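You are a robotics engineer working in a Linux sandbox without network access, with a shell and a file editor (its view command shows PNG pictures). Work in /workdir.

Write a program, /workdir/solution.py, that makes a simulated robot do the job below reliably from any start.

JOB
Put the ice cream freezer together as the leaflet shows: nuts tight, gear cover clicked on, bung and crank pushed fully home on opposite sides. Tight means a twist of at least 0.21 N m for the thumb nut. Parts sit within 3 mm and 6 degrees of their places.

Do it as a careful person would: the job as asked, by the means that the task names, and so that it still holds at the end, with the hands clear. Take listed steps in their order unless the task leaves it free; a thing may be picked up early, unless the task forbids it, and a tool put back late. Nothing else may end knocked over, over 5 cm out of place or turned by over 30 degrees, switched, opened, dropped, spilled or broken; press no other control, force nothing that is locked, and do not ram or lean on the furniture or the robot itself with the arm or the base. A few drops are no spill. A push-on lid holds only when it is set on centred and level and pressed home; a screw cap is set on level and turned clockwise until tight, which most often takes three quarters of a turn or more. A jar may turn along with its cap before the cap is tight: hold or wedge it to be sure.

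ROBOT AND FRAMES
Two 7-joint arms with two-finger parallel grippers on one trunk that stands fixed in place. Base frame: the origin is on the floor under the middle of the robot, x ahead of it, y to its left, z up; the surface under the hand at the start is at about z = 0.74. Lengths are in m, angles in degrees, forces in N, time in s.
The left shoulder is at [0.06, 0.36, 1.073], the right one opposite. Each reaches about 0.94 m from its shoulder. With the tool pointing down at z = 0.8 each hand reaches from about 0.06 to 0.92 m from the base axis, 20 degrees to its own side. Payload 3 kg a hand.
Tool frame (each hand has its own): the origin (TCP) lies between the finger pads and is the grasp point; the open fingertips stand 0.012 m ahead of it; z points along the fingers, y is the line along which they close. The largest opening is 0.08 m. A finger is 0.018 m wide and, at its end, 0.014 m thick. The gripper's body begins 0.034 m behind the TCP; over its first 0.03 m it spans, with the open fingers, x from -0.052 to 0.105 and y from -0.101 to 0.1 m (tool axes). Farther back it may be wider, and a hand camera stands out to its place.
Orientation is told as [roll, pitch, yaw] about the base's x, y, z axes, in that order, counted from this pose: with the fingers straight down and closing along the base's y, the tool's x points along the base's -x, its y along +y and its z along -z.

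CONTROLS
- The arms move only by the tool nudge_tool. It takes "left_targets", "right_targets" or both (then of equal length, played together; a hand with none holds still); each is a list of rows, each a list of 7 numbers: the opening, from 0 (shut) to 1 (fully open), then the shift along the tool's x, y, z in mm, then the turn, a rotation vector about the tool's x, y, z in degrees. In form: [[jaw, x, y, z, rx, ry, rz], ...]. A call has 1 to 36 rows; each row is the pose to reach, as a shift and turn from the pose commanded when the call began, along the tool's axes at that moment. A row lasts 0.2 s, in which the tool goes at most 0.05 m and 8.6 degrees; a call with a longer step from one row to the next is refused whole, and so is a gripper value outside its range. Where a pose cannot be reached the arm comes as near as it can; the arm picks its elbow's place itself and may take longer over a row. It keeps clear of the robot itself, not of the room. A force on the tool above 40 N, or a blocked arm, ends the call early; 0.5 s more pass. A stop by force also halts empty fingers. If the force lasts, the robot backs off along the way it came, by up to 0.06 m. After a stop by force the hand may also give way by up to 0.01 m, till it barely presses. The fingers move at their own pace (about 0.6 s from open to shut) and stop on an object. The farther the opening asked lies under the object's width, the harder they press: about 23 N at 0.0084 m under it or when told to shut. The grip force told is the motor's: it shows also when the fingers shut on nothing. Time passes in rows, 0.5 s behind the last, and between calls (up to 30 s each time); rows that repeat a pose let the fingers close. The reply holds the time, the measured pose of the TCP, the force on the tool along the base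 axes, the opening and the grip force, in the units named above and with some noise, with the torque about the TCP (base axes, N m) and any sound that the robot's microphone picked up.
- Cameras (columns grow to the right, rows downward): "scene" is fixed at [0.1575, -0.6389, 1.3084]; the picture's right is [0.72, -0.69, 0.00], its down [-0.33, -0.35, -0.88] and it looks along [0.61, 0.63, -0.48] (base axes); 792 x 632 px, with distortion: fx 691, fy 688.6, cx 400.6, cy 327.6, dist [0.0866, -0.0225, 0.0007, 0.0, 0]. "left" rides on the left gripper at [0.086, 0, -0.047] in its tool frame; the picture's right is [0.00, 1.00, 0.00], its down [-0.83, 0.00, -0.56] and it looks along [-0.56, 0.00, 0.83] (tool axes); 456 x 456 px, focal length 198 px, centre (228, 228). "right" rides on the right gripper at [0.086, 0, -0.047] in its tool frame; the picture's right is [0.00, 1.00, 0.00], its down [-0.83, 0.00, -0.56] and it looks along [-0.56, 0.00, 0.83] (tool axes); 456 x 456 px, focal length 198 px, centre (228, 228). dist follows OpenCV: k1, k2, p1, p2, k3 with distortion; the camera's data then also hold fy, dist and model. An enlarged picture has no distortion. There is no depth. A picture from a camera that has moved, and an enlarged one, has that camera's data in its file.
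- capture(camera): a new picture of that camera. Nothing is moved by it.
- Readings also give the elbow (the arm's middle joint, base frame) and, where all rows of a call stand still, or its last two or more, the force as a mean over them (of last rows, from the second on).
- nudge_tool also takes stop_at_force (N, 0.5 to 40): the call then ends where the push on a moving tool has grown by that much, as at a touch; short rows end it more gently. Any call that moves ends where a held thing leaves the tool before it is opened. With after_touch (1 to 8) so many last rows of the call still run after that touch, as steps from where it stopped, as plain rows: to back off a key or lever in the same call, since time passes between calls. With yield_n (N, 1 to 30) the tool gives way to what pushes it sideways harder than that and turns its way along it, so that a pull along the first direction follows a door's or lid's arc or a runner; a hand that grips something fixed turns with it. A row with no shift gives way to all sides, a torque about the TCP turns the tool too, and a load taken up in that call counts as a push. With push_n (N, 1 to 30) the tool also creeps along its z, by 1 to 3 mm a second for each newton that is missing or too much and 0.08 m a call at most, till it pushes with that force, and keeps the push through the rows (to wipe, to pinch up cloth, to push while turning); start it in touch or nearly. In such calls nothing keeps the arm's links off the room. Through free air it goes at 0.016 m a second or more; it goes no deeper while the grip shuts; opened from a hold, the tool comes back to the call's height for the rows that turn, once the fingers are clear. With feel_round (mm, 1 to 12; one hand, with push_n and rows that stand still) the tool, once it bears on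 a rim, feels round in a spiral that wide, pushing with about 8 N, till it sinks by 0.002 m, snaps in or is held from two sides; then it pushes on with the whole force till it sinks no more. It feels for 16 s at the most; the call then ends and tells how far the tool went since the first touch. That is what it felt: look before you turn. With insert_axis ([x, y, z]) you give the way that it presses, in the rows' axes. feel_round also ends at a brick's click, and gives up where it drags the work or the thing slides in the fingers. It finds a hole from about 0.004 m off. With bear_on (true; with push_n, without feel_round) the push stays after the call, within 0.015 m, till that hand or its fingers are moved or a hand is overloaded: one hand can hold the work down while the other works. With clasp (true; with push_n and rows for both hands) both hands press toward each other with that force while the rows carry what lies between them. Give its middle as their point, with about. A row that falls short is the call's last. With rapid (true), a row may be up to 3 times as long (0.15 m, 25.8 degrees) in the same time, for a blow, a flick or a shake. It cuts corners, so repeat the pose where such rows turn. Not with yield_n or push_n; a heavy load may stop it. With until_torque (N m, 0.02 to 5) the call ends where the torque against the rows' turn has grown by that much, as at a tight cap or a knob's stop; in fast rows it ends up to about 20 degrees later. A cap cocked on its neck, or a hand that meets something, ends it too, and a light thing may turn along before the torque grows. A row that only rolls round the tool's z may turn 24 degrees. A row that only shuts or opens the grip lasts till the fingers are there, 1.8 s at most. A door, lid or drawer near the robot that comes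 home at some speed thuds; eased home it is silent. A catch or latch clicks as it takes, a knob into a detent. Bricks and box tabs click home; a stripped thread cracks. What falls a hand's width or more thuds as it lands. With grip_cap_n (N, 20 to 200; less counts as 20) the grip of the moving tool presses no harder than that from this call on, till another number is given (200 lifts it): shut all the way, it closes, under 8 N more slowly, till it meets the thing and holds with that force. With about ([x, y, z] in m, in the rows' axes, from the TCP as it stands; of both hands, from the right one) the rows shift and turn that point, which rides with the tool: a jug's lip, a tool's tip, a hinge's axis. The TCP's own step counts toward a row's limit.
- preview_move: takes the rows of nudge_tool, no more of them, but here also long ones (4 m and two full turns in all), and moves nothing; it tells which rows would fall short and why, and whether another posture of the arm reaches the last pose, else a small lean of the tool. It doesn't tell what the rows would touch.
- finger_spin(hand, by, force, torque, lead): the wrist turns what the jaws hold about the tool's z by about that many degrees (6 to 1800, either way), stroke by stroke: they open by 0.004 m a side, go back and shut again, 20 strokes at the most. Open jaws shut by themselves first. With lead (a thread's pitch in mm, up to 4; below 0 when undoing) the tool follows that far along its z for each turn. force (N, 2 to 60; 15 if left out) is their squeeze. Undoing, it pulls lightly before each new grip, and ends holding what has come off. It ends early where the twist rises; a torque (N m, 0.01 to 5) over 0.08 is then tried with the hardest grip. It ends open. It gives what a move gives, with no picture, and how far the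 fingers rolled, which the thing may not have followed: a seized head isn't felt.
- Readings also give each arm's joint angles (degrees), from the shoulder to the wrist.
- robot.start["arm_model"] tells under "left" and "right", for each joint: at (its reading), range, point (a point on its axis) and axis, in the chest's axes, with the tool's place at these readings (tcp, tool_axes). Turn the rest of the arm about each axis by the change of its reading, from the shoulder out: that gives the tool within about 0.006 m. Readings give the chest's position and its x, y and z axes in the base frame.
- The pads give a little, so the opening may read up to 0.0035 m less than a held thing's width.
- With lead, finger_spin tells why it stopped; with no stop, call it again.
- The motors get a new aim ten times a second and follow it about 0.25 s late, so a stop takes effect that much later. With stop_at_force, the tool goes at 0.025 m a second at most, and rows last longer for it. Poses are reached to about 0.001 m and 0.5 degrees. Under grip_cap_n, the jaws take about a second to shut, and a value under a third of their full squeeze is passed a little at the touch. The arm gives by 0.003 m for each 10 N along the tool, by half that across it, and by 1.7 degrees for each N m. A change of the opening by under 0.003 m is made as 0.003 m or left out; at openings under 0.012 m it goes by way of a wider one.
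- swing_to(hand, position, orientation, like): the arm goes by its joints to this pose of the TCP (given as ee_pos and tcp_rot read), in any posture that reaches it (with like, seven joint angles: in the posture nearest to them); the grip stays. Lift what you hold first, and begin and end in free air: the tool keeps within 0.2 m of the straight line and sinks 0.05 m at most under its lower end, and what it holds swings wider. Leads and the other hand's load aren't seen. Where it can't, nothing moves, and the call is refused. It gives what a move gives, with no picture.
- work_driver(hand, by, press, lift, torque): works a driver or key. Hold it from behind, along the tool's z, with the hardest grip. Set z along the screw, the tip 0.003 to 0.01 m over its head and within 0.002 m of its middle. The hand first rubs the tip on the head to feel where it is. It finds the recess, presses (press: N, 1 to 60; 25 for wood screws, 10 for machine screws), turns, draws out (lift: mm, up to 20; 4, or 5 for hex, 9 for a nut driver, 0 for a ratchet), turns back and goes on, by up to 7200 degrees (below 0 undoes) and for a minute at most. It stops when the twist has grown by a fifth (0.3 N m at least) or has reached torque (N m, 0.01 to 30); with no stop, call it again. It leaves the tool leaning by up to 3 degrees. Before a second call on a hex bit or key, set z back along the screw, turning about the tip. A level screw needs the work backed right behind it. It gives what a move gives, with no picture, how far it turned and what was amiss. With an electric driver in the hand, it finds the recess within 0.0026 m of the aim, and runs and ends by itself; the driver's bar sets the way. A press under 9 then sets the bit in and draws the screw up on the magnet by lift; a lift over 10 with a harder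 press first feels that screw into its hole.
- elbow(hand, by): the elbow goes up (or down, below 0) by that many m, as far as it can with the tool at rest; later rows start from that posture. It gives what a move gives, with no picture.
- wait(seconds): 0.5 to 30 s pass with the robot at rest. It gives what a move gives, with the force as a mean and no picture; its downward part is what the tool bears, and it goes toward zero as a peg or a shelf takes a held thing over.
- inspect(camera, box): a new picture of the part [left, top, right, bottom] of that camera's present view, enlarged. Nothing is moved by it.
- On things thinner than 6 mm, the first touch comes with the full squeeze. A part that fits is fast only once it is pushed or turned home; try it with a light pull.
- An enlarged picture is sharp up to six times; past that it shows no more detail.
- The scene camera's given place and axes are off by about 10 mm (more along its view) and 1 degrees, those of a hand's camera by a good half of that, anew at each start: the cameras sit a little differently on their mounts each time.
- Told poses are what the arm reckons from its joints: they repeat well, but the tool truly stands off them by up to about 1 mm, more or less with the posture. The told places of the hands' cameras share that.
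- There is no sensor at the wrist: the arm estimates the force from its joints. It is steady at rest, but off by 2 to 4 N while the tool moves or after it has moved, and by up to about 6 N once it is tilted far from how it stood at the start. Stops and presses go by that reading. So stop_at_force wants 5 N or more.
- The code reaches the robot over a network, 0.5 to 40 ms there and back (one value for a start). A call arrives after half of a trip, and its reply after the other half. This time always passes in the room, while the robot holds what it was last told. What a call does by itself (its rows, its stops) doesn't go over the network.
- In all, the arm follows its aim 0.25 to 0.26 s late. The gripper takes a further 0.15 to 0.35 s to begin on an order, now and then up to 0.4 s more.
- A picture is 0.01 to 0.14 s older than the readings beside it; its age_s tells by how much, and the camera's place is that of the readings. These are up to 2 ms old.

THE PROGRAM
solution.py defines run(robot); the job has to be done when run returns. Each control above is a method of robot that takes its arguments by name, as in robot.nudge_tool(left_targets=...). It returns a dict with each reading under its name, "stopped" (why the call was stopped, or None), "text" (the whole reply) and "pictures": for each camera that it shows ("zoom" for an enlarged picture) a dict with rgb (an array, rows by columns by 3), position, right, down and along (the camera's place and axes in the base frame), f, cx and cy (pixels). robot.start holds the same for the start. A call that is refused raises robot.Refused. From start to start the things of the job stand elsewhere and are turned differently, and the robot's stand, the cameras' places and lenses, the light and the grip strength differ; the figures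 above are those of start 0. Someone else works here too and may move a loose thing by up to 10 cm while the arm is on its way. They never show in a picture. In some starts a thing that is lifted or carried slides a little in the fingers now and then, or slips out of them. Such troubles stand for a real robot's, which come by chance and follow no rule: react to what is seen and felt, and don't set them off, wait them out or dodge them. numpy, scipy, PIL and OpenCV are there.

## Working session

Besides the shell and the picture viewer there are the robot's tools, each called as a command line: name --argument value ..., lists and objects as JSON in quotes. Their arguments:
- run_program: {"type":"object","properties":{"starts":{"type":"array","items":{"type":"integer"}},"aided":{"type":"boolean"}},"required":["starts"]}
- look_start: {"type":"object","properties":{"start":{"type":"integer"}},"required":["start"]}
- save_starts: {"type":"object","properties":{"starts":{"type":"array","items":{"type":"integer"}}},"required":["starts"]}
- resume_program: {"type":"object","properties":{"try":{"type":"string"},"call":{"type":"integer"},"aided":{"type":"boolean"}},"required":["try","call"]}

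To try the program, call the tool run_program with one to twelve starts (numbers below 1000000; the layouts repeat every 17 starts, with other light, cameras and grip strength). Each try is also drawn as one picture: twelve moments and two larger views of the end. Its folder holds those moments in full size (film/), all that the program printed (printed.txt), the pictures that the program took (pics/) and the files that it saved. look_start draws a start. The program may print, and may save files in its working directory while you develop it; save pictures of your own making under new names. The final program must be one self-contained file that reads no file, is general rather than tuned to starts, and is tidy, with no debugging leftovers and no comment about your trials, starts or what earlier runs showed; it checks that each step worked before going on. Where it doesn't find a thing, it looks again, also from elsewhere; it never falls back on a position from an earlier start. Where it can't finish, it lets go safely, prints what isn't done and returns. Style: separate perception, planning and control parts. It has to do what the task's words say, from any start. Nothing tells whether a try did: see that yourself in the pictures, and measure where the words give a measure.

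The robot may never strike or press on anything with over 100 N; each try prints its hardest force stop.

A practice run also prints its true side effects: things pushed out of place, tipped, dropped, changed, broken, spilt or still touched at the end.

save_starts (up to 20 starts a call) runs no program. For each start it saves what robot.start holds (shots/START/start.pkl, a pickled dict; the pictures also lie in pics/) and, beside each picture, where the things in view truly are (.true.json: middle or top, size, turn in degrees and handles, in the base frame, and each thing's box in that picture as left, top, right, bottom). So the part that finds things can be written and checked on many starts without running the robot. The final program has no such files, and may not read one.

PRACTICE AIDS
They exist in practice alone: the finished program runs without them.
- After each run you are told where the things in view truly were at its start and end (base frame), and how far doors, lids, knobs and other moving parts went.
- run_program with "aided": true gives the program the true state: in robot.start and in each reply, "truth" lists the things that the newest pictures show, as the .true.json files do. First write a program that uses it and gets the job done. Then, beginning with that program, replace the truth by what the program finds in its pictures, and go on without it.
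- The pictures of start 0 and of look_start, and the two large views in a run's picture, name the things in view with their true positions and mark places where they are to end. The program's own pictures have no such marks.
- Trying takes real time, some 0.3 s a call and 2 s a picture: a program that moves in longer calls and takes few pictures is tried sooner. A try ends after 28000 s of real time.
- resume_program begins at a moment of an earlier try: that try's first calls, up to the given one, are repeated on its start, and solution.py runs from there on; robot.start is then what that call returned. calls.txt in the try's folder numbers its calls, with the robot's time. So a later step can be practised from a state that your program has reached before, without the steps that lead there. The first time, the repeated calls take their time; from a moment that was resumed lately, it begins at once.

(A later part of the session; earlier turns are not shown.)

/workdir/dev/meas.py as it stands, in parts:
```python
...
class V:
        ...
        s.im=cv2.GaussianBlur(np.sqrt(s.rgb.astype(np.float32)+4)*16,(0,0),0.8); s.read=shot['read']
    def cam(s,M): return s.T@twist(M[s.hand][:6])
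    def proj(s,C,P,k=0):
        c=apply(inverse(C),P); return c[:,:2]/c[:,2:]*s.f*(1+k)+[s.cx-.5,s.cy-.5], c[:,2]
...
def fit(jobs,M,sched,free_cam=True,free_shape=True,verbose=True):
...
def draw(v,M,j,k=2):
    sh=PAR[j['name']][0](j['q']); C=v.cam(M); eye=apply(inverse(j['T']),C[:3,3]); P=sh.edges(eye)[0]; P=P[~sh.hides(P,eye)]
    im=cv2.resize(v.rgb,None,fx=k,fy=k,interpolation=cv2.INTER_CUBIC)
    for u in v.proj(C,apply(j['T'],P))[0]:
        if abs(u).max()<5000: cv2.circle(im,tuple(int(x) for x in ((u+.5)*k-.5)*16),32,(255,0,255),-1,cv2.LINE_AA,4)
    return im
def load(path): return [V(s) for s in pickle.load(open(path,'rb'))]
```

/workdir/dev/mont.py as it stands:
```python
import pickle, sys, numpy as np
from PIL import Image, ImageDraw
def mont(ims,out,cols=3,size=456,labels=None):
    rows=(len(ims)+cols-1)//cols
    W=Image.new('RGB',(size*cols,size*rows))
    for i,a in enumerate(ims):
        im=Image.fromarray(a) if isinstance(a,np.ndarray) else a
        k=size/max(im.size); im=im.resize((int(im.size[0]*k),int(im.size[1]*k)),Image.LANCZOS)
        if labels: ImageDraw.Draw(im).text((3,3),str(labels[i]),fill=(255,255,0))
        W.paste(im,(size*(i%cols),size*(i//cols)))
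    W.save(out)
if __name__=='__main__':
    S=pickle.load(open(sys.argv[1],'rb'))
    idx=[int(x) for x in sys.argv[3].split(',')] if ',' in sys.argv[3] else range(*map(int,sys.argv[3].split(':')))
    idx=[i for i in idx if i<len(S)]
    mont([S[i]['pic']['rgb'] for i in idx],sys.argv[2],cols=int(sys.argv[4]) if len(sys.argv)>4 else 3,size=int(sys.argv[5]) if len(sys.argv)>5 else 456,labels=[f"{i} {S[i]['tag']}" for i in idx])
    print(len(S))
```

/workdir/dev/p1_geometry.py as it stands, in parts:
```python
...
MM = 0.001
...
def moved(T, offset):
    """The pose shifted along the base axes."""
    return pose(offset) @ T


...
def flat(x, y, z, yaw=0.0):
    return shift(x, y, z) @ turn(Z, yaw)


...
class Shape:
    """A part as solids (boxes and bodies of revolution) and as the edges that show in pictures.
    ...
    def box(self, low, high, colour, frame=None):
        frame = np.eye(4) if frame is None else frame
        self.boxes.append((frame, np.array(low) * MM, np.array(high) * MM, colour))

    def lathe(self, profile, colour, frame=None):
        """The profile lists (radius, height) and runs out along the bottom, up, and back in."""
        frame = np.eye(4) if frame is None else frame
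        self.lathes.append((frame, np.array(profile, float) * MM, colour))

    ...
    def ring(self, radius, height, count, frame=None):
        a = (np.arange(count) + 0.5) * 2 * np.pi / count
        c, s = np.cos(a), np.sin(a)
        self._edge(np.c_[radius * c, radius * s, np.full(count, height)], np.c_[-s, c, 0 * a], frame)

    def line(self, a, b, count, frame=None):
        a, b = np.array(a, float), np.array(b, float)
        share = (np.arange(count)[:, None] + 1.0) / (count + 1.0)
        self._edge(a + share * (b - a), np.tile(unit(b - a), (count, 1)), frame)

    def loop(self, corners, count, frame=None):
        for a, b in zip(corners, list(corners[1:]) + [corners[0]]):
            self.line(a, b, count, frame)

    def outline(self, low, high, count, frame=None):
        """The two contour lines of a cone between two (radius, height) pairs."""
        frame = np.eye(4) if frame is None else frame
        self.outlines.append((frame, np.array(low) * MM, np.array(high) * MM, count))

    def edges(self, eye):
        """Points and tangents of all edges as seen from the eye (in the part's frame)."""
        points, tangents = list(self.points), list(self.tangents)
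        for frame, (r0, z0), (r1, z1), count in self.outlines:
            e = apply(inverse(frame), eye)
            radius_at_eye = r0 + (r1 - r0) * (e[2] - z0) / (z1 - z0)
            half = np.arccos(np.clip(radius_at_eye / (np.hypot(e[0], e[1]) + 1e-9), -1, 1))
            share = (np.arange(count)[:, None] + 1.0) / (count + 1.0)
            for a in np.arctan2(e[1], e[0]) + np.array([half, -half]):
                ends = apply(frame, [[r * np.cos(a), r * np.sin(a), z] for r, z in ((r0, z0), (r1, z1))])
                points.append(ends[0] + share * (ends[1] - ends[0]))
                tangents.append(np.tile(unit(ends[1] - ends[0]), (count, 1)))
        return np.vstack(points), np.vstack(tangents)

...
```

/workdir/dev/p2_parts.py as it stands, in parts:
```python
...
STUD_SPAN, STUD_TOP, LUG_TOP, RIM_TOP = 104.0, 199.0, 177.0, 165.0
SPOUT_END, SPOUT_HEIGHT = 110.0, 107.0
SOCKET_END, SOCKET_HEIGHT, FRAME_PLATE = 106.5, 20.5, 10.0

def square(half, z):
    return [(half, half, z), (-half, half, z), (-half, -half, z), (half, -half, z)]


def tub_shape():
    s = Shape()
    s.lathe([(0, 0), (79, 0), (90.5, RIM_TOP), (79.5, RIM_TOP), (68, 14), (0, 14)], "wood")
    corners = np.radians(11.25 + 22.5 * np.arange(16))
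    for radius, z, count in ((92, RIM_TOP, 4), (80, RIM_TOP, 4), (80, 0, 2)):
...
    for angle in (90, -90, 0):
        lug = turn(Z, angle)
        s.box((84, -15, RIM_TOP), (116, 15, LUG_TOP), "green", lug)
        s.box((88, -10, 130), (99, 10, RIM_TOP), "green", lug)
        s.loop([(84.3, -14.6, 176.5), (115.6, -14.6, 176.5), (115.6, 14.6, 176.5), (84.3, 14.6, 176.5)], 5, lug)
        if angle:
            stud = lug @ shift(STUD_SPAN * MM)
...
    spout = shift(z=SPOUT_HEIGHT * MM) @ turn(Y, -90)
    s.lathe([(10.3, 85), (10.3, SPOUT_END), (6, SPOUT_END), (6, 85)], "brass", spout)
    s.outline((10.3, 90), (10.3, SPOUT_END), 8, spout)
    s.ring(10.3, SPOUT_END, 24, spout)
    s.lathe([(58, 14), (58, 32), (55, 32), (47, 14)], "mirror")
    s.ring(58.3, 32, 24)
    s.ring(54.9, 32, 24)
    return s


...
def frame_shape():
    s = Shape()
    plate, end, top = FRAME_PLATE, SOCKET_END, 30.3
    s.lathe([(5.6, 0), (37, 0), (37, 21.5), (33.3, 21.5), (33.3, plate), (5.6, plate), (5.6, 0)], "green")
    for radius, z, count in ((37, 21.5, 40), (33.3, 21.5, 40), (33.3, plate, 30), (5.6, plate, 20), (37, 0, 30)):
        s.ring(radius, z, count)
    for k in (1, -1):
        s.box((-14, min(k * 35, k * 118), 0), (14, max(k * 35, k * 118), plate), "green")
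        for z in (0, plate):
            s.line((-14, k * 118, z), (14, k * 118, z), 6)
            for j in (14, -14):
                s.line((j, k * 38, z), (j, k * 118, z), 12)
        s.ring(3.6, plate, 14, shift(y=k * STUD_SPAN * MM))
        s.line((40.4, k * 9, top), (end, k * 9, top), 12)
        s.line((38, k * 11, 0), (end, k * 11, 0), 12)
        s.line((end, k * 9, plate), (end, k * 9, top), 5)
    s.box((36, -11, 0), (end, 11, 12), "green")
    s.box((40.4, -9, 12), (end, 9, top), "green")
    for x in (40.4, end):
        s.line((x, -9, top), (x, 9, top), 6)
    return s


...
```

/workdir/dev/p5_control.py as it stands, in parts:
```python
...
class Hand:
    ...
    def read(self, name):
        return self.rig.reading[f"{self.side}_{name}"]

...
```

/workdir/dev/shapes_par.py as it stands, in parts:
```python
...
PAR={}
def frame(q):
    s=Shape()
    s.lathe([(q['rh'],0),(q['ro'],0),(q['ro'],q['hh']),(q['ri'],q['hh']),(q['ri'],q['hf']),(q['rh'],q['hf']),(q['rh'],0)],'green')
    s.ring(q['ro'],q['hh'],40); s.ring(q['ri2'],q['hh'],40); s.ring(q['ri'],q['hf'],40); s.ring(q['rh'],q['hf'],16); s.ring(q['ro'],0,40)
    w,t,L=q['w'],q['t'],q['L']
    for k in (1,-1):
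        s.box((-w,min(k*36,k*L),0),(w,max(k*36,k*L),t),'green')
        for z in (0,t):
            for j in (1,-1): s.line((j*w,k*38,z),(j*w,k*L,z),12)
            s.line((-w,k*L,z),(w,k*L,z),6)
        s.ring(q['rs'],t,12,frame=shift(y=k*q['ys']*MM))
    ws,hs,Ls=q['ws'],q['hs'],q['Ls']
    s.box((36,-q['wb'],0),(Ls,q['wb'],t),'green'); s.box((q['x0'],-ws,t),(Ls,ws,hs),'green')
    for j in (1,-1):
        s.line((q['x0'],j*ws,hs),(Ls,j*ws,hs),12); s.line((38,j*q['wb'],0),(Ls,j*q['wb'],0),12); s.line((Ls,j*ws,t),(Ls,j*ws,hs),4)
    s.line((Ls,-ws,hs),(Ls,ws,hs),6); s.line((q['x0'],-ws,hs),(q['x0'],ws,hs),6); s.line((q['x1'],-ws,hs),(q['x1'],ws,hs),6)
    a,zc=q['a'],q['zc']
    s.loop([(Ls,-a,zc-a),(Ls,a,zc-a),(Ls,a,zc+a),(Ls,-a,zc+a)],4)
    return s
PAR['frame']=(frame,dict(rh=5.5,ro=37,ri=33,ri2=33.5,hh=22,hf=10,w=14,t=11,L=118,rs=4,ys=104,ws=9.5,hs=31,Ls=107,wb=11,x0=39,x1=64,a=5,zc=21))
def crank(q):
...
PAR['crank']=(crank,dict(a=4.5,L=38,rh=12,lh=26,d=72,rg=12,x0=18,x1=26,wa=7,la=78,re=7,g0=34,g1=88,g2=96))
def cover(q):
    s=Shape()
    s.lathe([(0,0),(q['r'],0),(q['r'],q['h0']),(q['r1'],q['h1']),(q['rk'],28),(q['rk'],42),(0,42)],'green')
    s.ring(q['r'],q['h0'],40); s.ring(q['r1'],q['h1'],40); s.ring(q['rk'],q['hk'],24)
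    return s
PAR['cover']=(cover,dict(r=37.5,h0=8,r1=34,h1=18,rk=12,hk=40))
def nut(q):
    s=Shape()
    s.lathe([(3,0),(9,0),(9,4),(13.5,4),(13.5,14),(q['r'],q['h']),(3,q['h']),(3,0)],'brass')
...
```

resume_program --try "009_start0" --call 21

```text
start 0: the program ran to its end; ended at 68 s after 32 calls; force stops 0; side effects: none; picture: runs/010_start0/film.png
truly, at the start (base frame, m): wooden freezer tub middle [0.77, 0.102, 0.839], turned -94.0 degrees; cream can middle [0.816, 0.296, 0.81], turned -102.0 degrees; dasher middle [0.861, 0.423, 0.841], turned -85.0 degrees; can lid middle [0.674, 0.299, 0.754], turned -87.0 degrees; gear frame middle [0.75, -0.122, 0.755], turned -95.0 degrees; drive gear middle [0.661, 0.439, 0.751], turned -73.0 degrees; freezer crank middle [0.599, -0.276, 0.752], turned -83.0 degrees; wooden bung middle [0.583, 0.291, 0.75], turned -81.0 degrees; gear cover middle [0.788, -0.272, 0.761], turned 33.0 degrees; thumb nut middle [0.577, 0.187, 0.747], turned 31.0 degrees; thumb nut middle [0.595, 0.122, 0.747], turned -29.0 degrees
truly, at the end (base frame, m): wooden freezer tub middle [0.77, 0.102, 0.839], turned -94.0 degrees; cream can middle [0.816, 0.296, 0.81], turned -102.0 degrees; dasher middle [0.861, 0.423, 0.841], turned -85.0 degrees; can lid middle [0.674, 0.299, 0.754], turned -87.0 degrees; gear frame middle [0.75, -0.122, 0.755], turned -95.0 degrees; drive gear middle [0.661, 0.439, 0.751], turned -73.0 degrees; freezer crank middle [0.599, -0.276, 0.752], turned -83.0 degrees; wooden bung middle [0.583, 0.291, 0.75], turned -81.0 degrees; gear cover middle [0.749, -0.347, 0.761], turned 32.0 degrees; thumb nut middle [0.577, 0.187, 0.747], turned 31.0 degrees; thumb nut middle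 [0.595, 0.122, 0.747], turned -29.0 degrees
[53] real s 31
```

View /workdir/pics/m1.png

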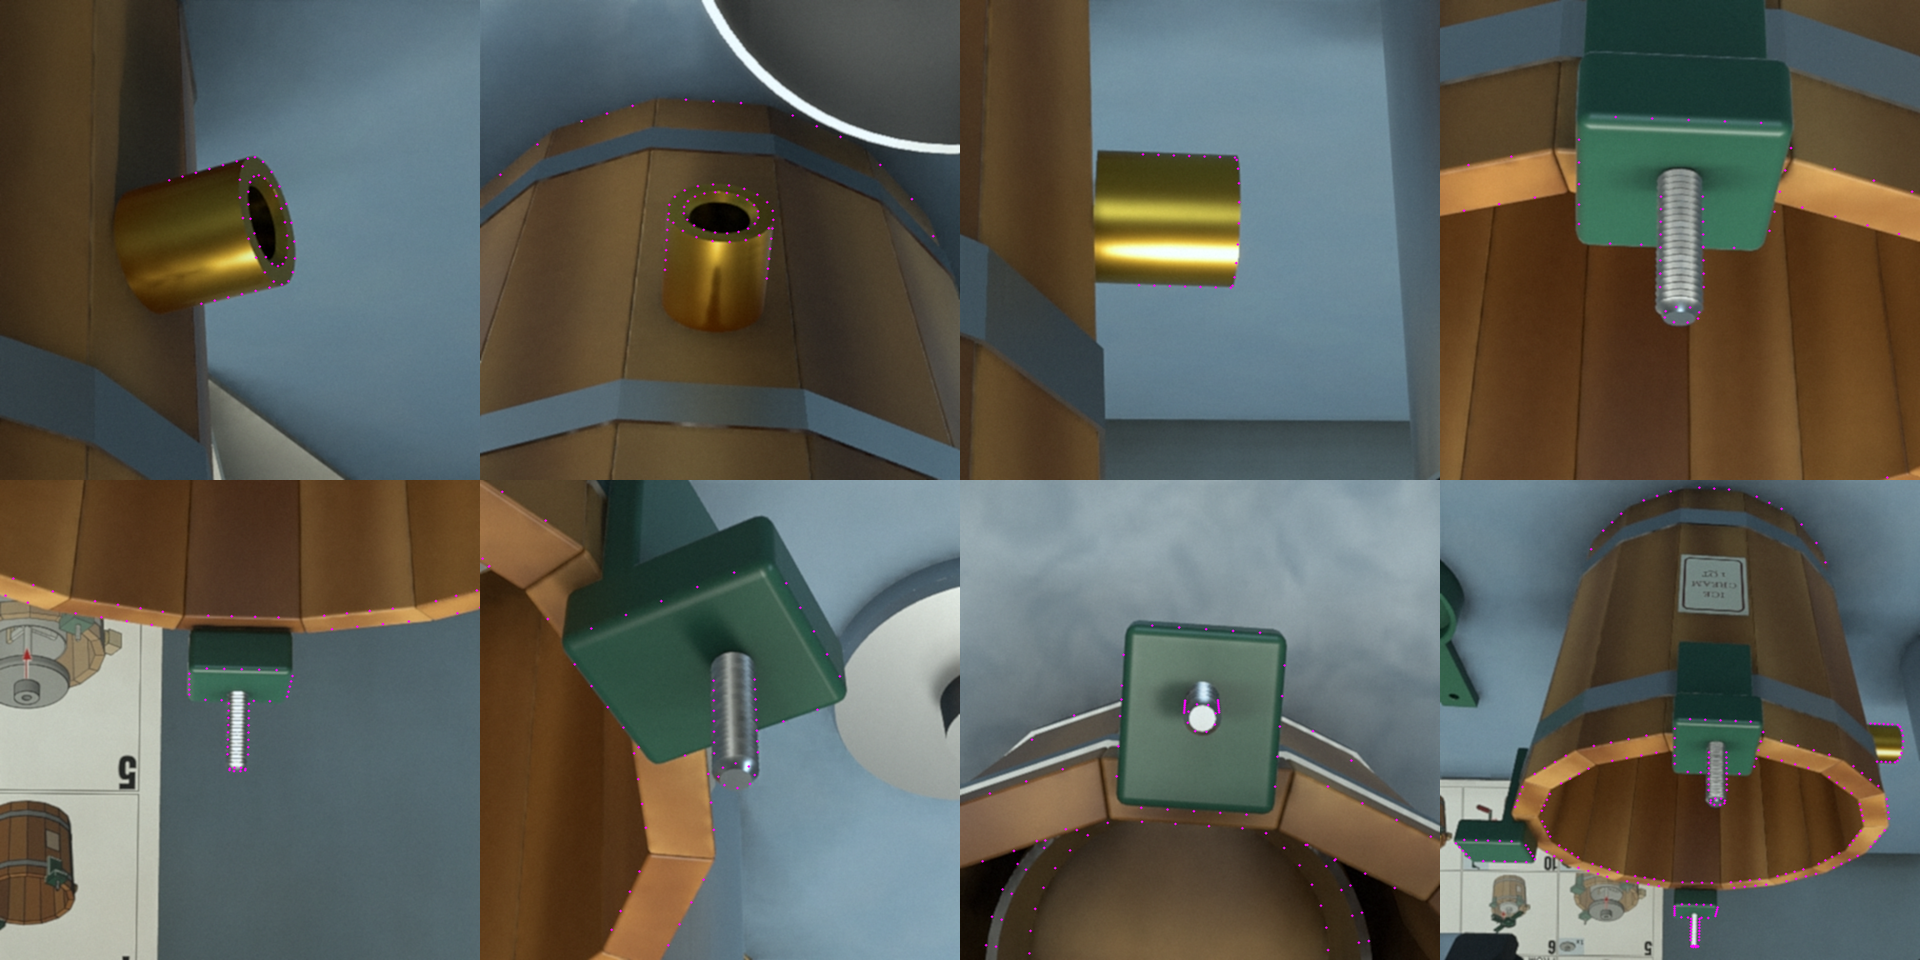

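```bash
cd /workdir/dev; python3 mont.py ../runs/010_start0/shots.pkl /tmp/a.png 0,1,2,3,5,7,9,11,12,13,14,15,16 5 380; cut -c1-170 ../runs/010_start0/log.txt | tail -9
```

```text
17
37 nudge_tool right 3 [1.0, 58.8, 23.2, -13.7, 5.1, -15.1, 8.4] {} -> [0.7456, -0.3268, 0.8421] [0.0, -40.3, 90.0] F [-0.4, 0.6, 0.2] M [-0.05, -0.02, 0.1] gap 0.0799   0
40 nudge_tool right 9 [1.0, -102.1, 40.3, 49.9, 25.8, 27.5, 54.9] {} -> [0.7054, -0.2197, 0.8705] [-0.3, -9.9, 29.6] F [-1.6, -1.1, 0.7] M [0.09, -0.14, 0.01] gap 0.0799 
43 nudge_tool right 9 [1.0, 22.9, -202.7, 22.3, -26.0, -27.4, -55.3] {} -> [0.7898, -0.4029, 0.8453] [0.2, -40.4, 90.6] F [-1.1, 0.2, 0.6] M [-0.05, -0.06, -0.1] gap 0.07
45 nudge_tool right 5 [1.0, -44.1, 50.2, 19.7, 17.9, 10.1, 25.1] {} -> [0.74, -0.3568, 0.8583] [-0.3, -29.7, 59.9] F [-1.4, 0.6, 0.7] M [-0.08, -0.13, -0.06] gap 0.0799  
47 nudge_tool right 6 [1.0, -76.8, 14.0, 19.4, 7.5, 29.1, 29.1] {} -> [0.766, -0.2844, 0.8785] [-0.1, 0.2, 29.7] F [-1.6, -1.4, 0.5] M [0.26, -0.23, 0.12] gap 0.0799   1.
49 nudge_tool right 9 [1.0, -24.2, -4.2, -3.8, 5.3, 8.8, -60.1] {} -> [0.7891, -0.2756, 0.8828] [0.1, 9.6, 90.6] F [-3.1, -1.0, 0.6] M [0.1, -0.41, 0.07] gap 0.0799   1.4
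51 nudge_tool right 12 [1.0, -5.8, 26.3, 2.5, -7.5, -7.6, 90.4] {} -> [0.7632, -0.27, 0.88] [-0.2, -0.3, -0.3] F [-2.2, -0.1, 2.2] M [0.01, -0.22, 0.05] gap 0.0799   1.7s
53 nudge_tool right 17 [1.0, 340.7, -232.6, -241.0, 0.8, 5.2, -25.3] {} -> [0.4205, -0.5005, 1.1205] [0.1, 4.8, 24.8] F [-2.1, -1.8, 2.9] M [0.11, -0.26, 0.04] gap 0.0799
## real s 31
```

View /tmp/a.png

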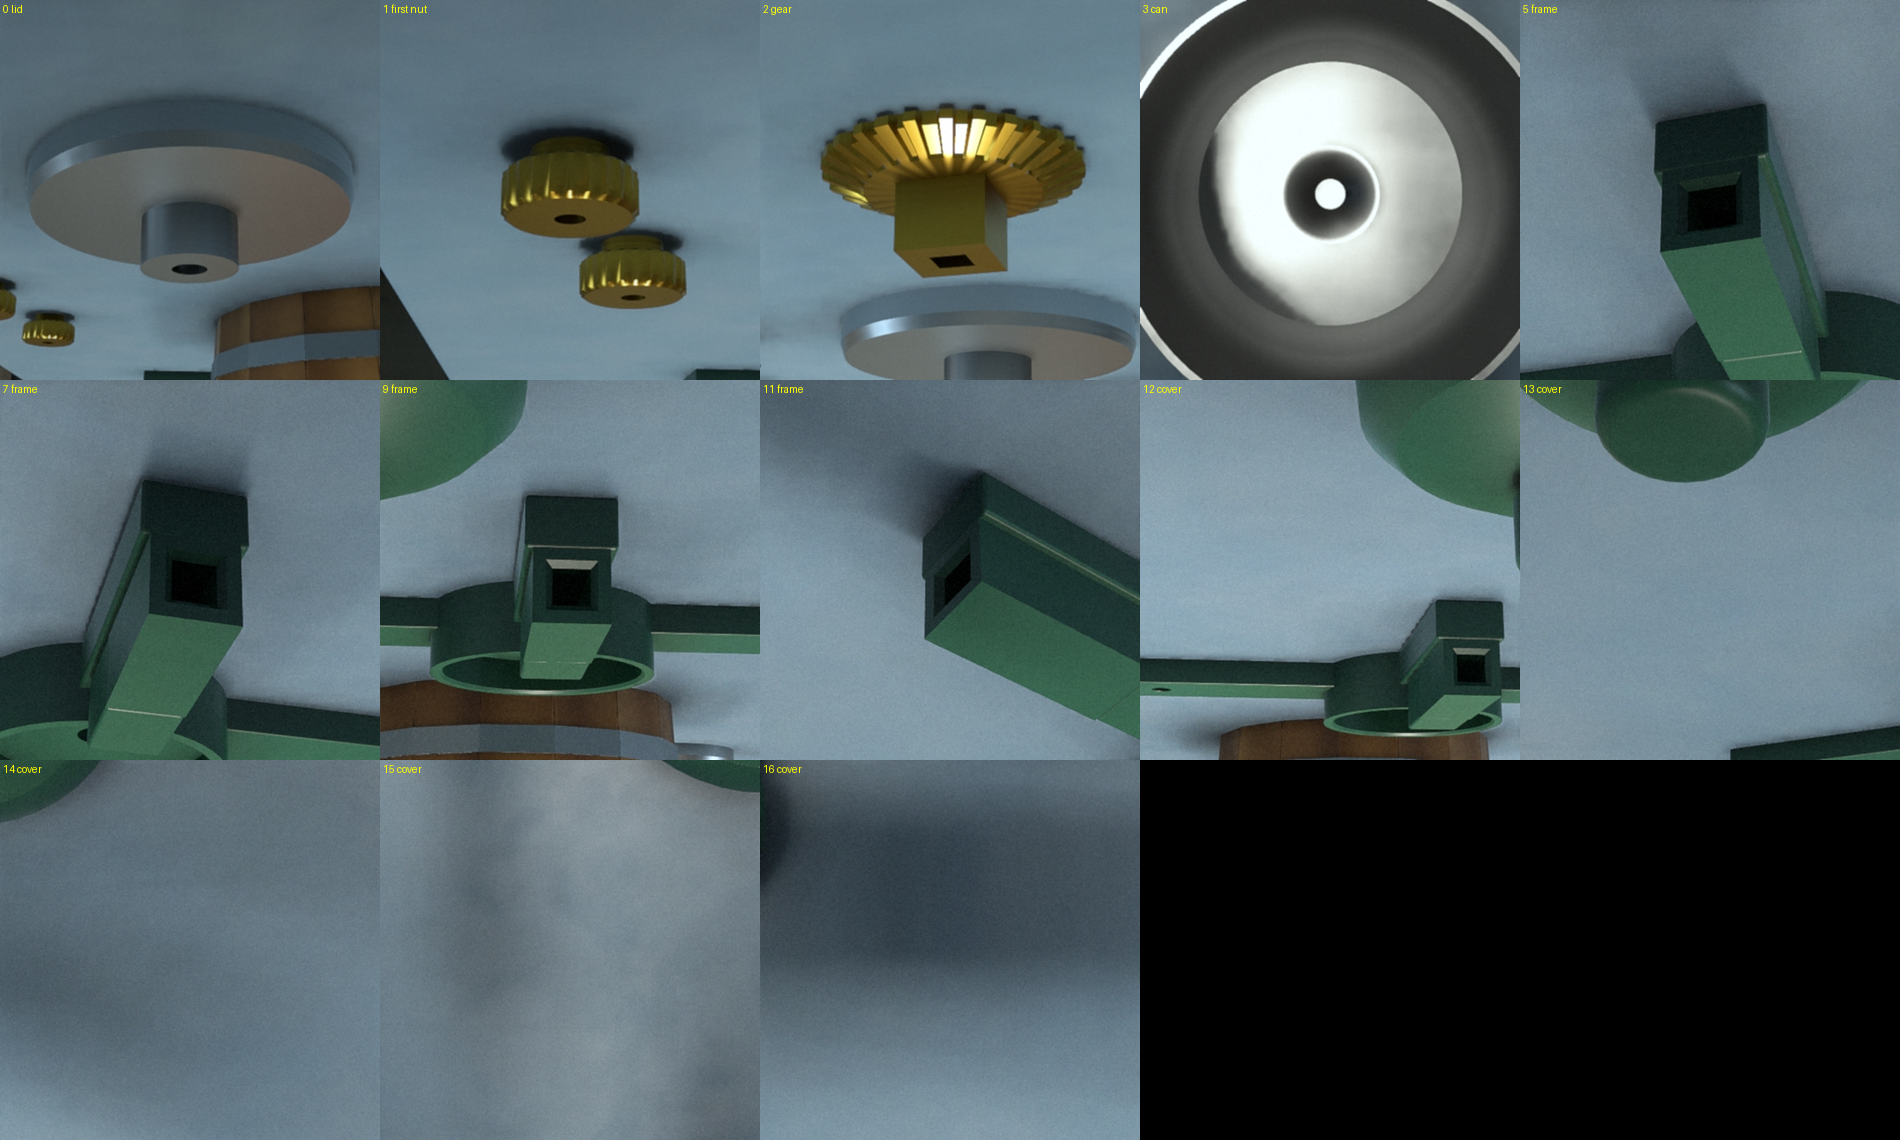

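```bash
cd /workdir/dev; export OMP_NUM_THREADS=1; python3 - <<'E'
s=open('shapes_par.py').read()
s=s.replace("    return s\nPAR['frame']","    a=q['a2']; L2=Ls-q['dp']; s.loop([(L2,-a,zc-a),(L2,a,zc-a),(L2,a,zc+a),(L2,-a,zc+a)],5); s.line((Ls,-q['wb'],q['tb']),(Ls,q['wb'],q['tb']),6); s.line((Ls,-q['wb'],0),(Ls,q['wb'],0),6)\n    for j in (1,-1): s.line((40,j*q['wb'],q['tb']),(Ls,j*q['wb'],q['tb']),8)\n    return s\nPAR['frame']").replace("a=5,zc=21","a=6,zc=21,a2=4.3,dp=2,tb=12").replace("s.box((q['x0'],-ws,t),(Ls,ws,hs),'green')","s.box((q['x0'],-ws,t),(Ls-3,ws,hs),'green')")
a=s.index("def cover"); b=s.index("def nut")
s=s[:a]+'''def cover(q):
    s=Shape()
    P=[(0,0),(q['r'],0),(q['r'],q['h0']),(q['r1'],q['h1']),(q['rk'],q['h2']),(q['rk'],q['hk']),(q['rt'],42),(0,42)]
    s.lathe(P,'green')
    s.ring(q['r'],0,40); s.ring(q['r1'],q['h1'],40); s.ring(q['rt'],42,24); s.outline(P[1],P[2],4); s.outline(P[2],P[3],4); s.outline(P[4],P[5],5)
    return s
PAR['cover']=(cover,dict(r=37.5,h0=10,r1=33,h1=19,rk=12,hk=40,h2=28,rt=10.5))
'''+s[b:]
open('shapes_par.py','w').write(s)
E
cat > m8.py <<'E'
from meas import *
S=pickle.load(open('../runs/010_start0/shots.pkl','rb')); VS=[V(s) for s in S]; st=S[0]['state']; V4=load('../runs/004_start0/shots.pkl')
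M={h:np.r_[m,0] for h,m in st['mounts'].items()}
J=[dict(name='frame',views=VS[4:13]+V4[6:15],T=st['things']['frame'][0],q=dict(PAR['frame'][1],hh=21.5,hf=10,t=10,ri=33,ws=9,x0=40,x1=64,Ls=106.5,rh=5.6,rs=3.6),dof=[0,1,5],fix=[])]
fit(J,M,[(.003,.002),.002,.0015,.001,.001,.0007])
J2=[dict(name='cover',views=V4[3:6],T=flat(.788,-.272,.74),q=dict(PAR['cover'][1]),dof=[0,1],fix=['r','h2'])]
fit(J2,M,[(.003,.003),.003,.002,.0015,.001],free_cam=False)
mont([draw(VS[i],M,J[0]) for i in (5,7,9,11,8)]+[draw(V4[i],M,J2[0]) for i in (3,4,5)],'../pics/m1.png',4,400)
E
python3 m8.py
```

```text
[('frame', 3752, 0.21)]
{'left': (array([0., 0., 0.]), array([0., 0., 0.])), 'right': (array([-0.58,  5.85, 11.85]), array([-0.25,  0.31, -0.35]))}
frame [ 0.7538 -0.0882  0.74  ] -94.74 {'rh': 5.61, 'ro': 36.95, 'ri': 32.9, 'ri2': 32.69, 'hh': 21.11, 'hf': 9.8, 'w': 13.88, 't': 9.25, 'L': 117.76, 'rs': 3.64, 'ys': 103.95, 'ws': 9.02, 'hs': 30.08, 'Ls': 105.47, 'wb': 10.82, 'x0': 40.29, 'x1': 63.13, 'a': 5.95, 'zc': 21.14, 'a2': 4.37, 'dp': 1.32, 'tb': 11.55}
[('cover', 235, 0.25)]
{'left': (array([0., 0., 0.]), array([0., 0., 0.])), 'right': (array([-0.58,  5.85, 11.85]), array([-0.25,  0.31, -0.35]))}
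cover [ 0.7892 -0.2725  0.74  ] 0.0 {'r': 37.5, 'h0': 9.67, 'r1': 33.78, 'h1': 16.04, 'rk': 11.64, 'hk': 40.01, 'h2': 28.0, 'rt': 10.29}
```

View /workdir/pics/m1.png

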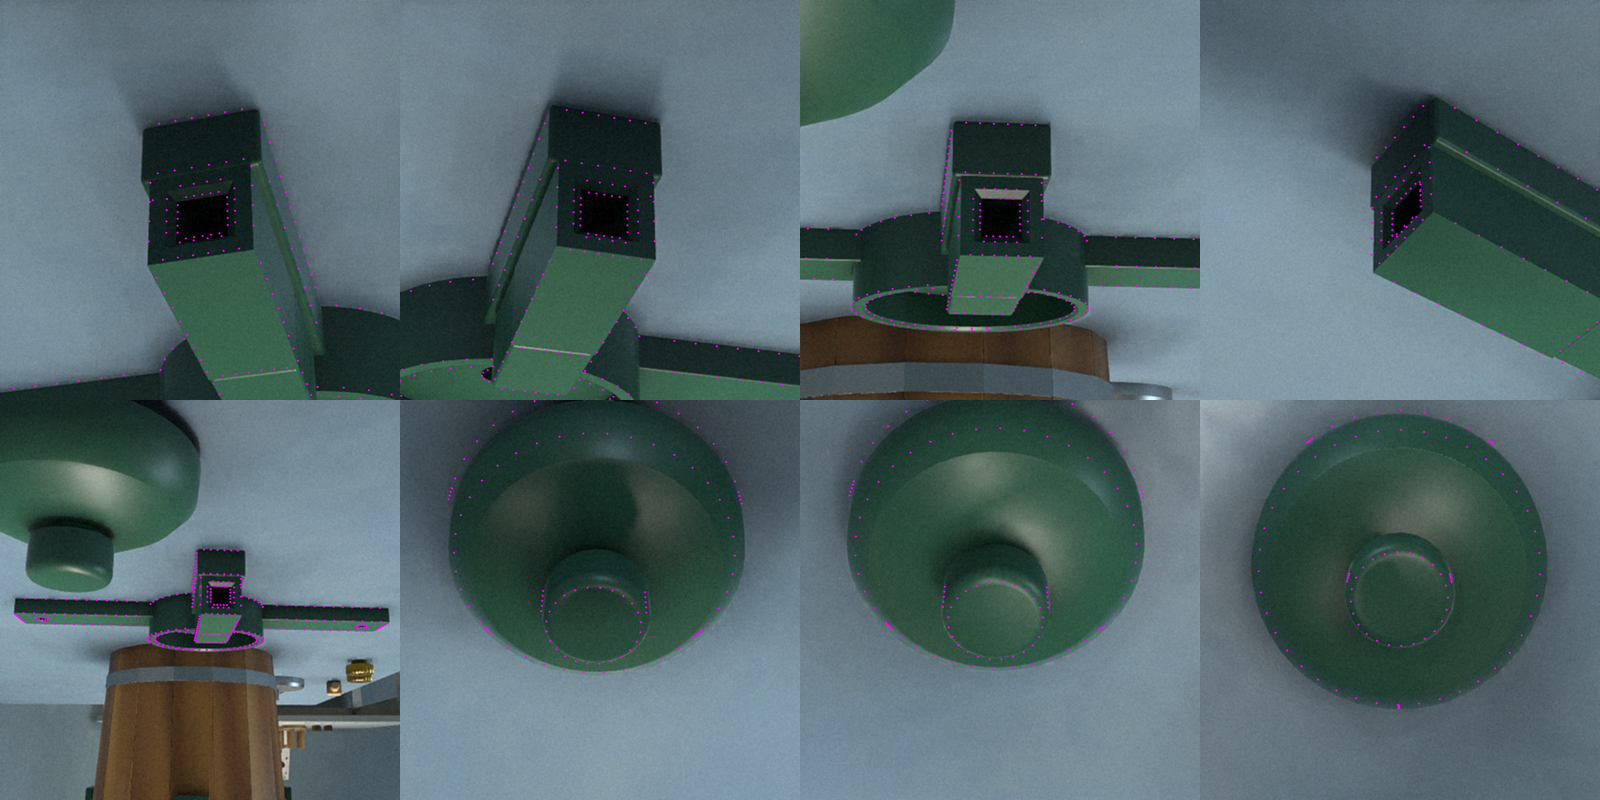

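```bash
cd /workdir/dev; export OMP_NUM_THREADS=1; python3 - <<'E'
s=open('shapes_par.py').read()
a=s.index("def cover"); b=s.index("def nut")
s=s[:a]+'''def cover(q):
    s=Shape()
    P=[(0,0),(32,0),(32,q['hb']),(q['r'],q['hb']),(q['r0'],q['h0']),(q['r1'],q['h1']),(q['rk'],q['h2']),(q['rk'],q['hk']),(q['rt'],42),(0,42)]
    s.lathe(P,'green')
    s.ring(q['r'],q['hb'],40); s.ring(q['r1'],q['h1'],40); s.ring(q['rt'],42,24); s.ring(q['r0'],q['h0'],40); s.outline(P[3],P[4],4); s.outline(P[4],P[5],4); s.outline(P[6],P[7],5);s.outline(P[5],P[6],5)
    return s
PAR['cover']=(cover,dict(r=37.5,hb=4,r0=36,h0=13,r1=30.5,h1=22,rk=12,hk=40,h2=29,rt=10.5))
'''+s[b:]
open('shapes_par.py','w').write(s)
E
cat > m8.py <<'E'
from meas import *
S=pickle.load(open('../runs/010_start0/shots.pkl','rb')); VS=[V(s) for s in S]; st=S[0]['state']; V4=load('../runs/004_start0/shots.pkl')
M={'right':np.r_[np.array([-0.58,5.85,11.85])*MM,np.radians([-0.25,0.31,-0.35]),0],'left':np.zeros(7)}
d=np.array([.749-.788,-.347+.272,0]); ex=[VS[8],VS[12],VS[13]]
J3=[dict(name='cover',views=ex,T=flat(.7502,-.3475,.74),q=dict(PAR['cover'][1]),dof=[0,1],fix=['r'])]
fit(J3,M,[.003,.002,.0015],free_cam=False,free_shape=False)
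for v in ex: v.T=moved(v.T,np.array([.7892,-.2725,.74])-J3[0]['T'][:3,3])
J2=[dict(name='cover',views=V4[3:6]+ex,T=flat(.7892,-.2725,.74),q=dict(PAR['cover'][1]),dof=[0,1],fix=['r'])]
fit(J2,M,[.002,.002,.0015,.001,.001],free_cam=False)
mont([draw(v,M,J2[0]) for v in J2[0]['views'][:4]],'../pics/m1.png',4,450)
E
python3 m8.py
```

```text
[('cover', 72, 0.41)]
{'right': (array([-0.58,  5.85, 11.85]), array([-0.25,  0.31, -0.35])), 'left': (array([0., 0., 0.]), array([0., 0., 0.]))}
cover [ 0.75   -0.3481  0.74  ] 0.0 {'r': 37.5, 'hb': 4.0, 'r0': 36.0, 'h0': 13.0, 'r1': 30.5, 'h1': 22.0, 'rk': 12.0, 'hk': 40.0, 'h2': 29.0, 'rt': 10.5}
[('cover', 446, 0.21)]
{'right': (array([-0.58,  5.85, 11.85]), array([-0.25,  0.31, -0.35])), 'left': (array([0., 0., 0.]), array([0., 0., 0.]))}
cover [ 0.7892 -0.2725  0.74  ] 0.0 {'r': 37.5, 'hb': 4.9, 'r0': 36.13, 'h0': 12.82, 'r1': 30.11, 'h1': 20.49, 'rk': 11.65, 'hk': 40.0, 'h2': 29.45, 'rt': 10.23}
```

View /workdir/pics/m1.png

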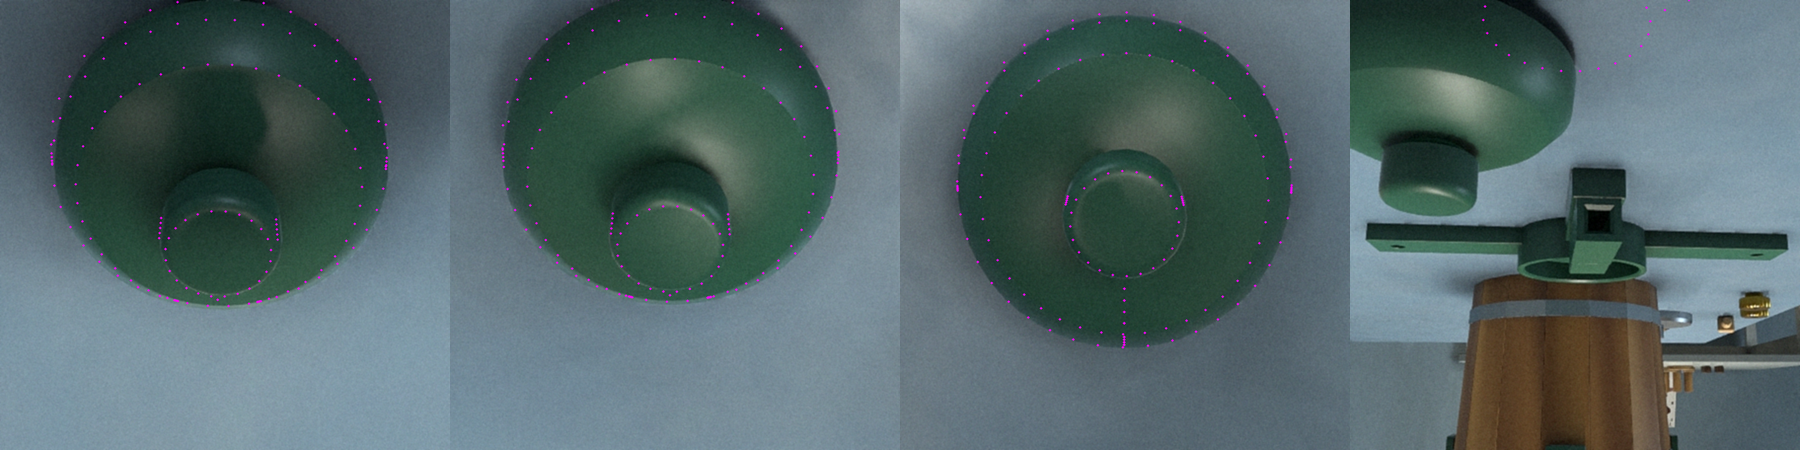

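```bash
cd /workdir/dev; export OMP_NUM_THREADS=1; python3 - <<'E'
s=open('m8.py').read()
a=s.index("d=np.array"); b=s.index("J2=")
s=s[:a]+"ex=[VS[8],VS[9],VS[6]]\n"+s[b:]
open('m8.py','w').write(s)
E
python3 m8.py; python3 - <<'E'
s=open('p1_geometry.py').read()
s=s.replace("""            half = np.arccos(np.clip(radius_at_eye / (np.hypot(e[0], e[1]) + 1e-9), -1, 1))
""","""            if abs(radius_at_eye) >= np.hypot(e[0], e[1]):
                continue
            half = np.arccos(radius_at_eye / np.hypot(e[0], e[1]))
""")
open('p1_geometry.py','w').write(s)
s=open('p2_parts.py').read()
s=s.replace("110.0, 107.0","110.0, 105.0").replace("106.5, 20.5, 10.0","106.0, 21.0, 10.0")
s=s.replace("(84, -15, RIM_TOP), (116, 15, LUG_TOP)","(84, -14, RIM_TOP), (116, 14, LUG_TOP)").replace("14.6","13.7").replace("176.5","176.8").replace("(84.3,","(84.2,").replace("(115.6,","(115.8,")
s=s.replace("10.3","10.9").replace("    s.ring(10.9, SPOUT_END, 24, spout)\n","    s.ring(10.9, SPOUT_END, 24, spout)\n    s.ring(7.7, SPOUT_END, 16, spout)\n").replace("(92, RIM_TOP, 4), (80, RIM_TOP, 4), (80, 0, 2)","(91.8, RIM_TOP - 0.2, 4), (79.9, RIM_TOP - 0.2, 4), (81.3, 0, 2)")
s=s.replace("s.ring(2.5, STUD_TOP, 10, stud)","s.ring(2.2, STUD_TOP, 10, stud)")
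s=s.replace("SOCKET_END, 30.3","SOCKET_END, 30").replace("21.5","21.2").replace("33.3","32.9")
s=s.replace("""    s.box((36, -11, 0), (end, 11, 12), "green")""","""    s.loop([(end, j, SOCKET_HEIGHT + k) for j, k, _ in square(6, 0)], 4)
    s.box((36, -11, 0), (end, 11, 12), "green")""")
open('p2_parts.py','w').write(s)
E
sed -n 8,36p p2_parts.py
```

```text
[('cover', 504, 0.21)]
{'right': (array([-0.58,  5.85, 11.85]), array([-0.25,  0.31, -0.35])), 'left': (array([0., 0., 0.]), array([0., 0., 0.]))}
cover [ 0.7892 -0.2725  0.74  ] 0.0 {'r': 37.5, 'hb': 4.19, 'r0': 36.16, 'h0': 12.83, 'r1': 30.12, 'h1': 20.31, 'rk': 11.63, 'hk': 40.0, 'h2': 29.16, 'rt': 10.18}
SPOUT_END, SPOUT_HEIGHT = 110.0, 105.0
SOCKET_END, SOCKET_HEIGHT, FRAME_PLATE = 106.0, 21.0, 10.0


def square(half, z):
    return [(half, half, z), (-half, half, z), (-half, -half, z), (half, -half, z)]


def tub_shape():
    s = Shape()
    s.lathe([(0, 0), (79, 0), (90.5, RIM_TOP), (79.5, RIM_TOP), (68, 14), (0, 14)], "wood")
    corners = np.radians(11.25 + 22.5 * np.arange(16))
    for radius, z, count in ((91.8, RIM_TOP - 0.2, 4), (79.9, RIM_TOP - 0.2, 4), (81.3, 0, 2)):
        s.loop([(radius * np.cos(a), radius * np.sin(a), z) for a in corners], count)
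    for angle in (90, -90, 0):
        lug = turn(Z, angle)
        s.box((84, -14, RIM_TOP), (116, 14, LUG_TOP), "green", lug)
        s.box((88, -10, 130), (99, 10, RIM_TOP), "green", lug)
        s.loop([(84.2, -13.7, 176.8), (115.8, -13.7, 176.8), (115.8, 13.7, 176.8), (84.2, 13.7, 176.8)], 5, lug)
        if angle:
            stud = lug @ shift(STUD_SPAN * MM)
            s.lathe([(3, LUG_TOP), (3, STUD_TOP), (0, STUD_TOP)], "mirror", stud)
            s.outline((2.9, LUG_TOP + 1), (2.9, STUD_TOP - 1), 10, stud)
            s.ring(2.2, STUD_TOP, 10, stud)
    spout = shift(z=SPOUT_HEIGHT * MM) @ turn(Y, -90)
    s.lathe([(10.9, 85), (10.9, SPOUT_END), (6, SPOUT_END), (6, 85)], "brass", spout)
    s.outline((10.9, 90), (10.9, SPOUT_END), 8, spout)
    s.ring(10.9, SPOUT_END, 24, spout)
    s.ring(7.7, SPOUT_END, 16, spout)
```

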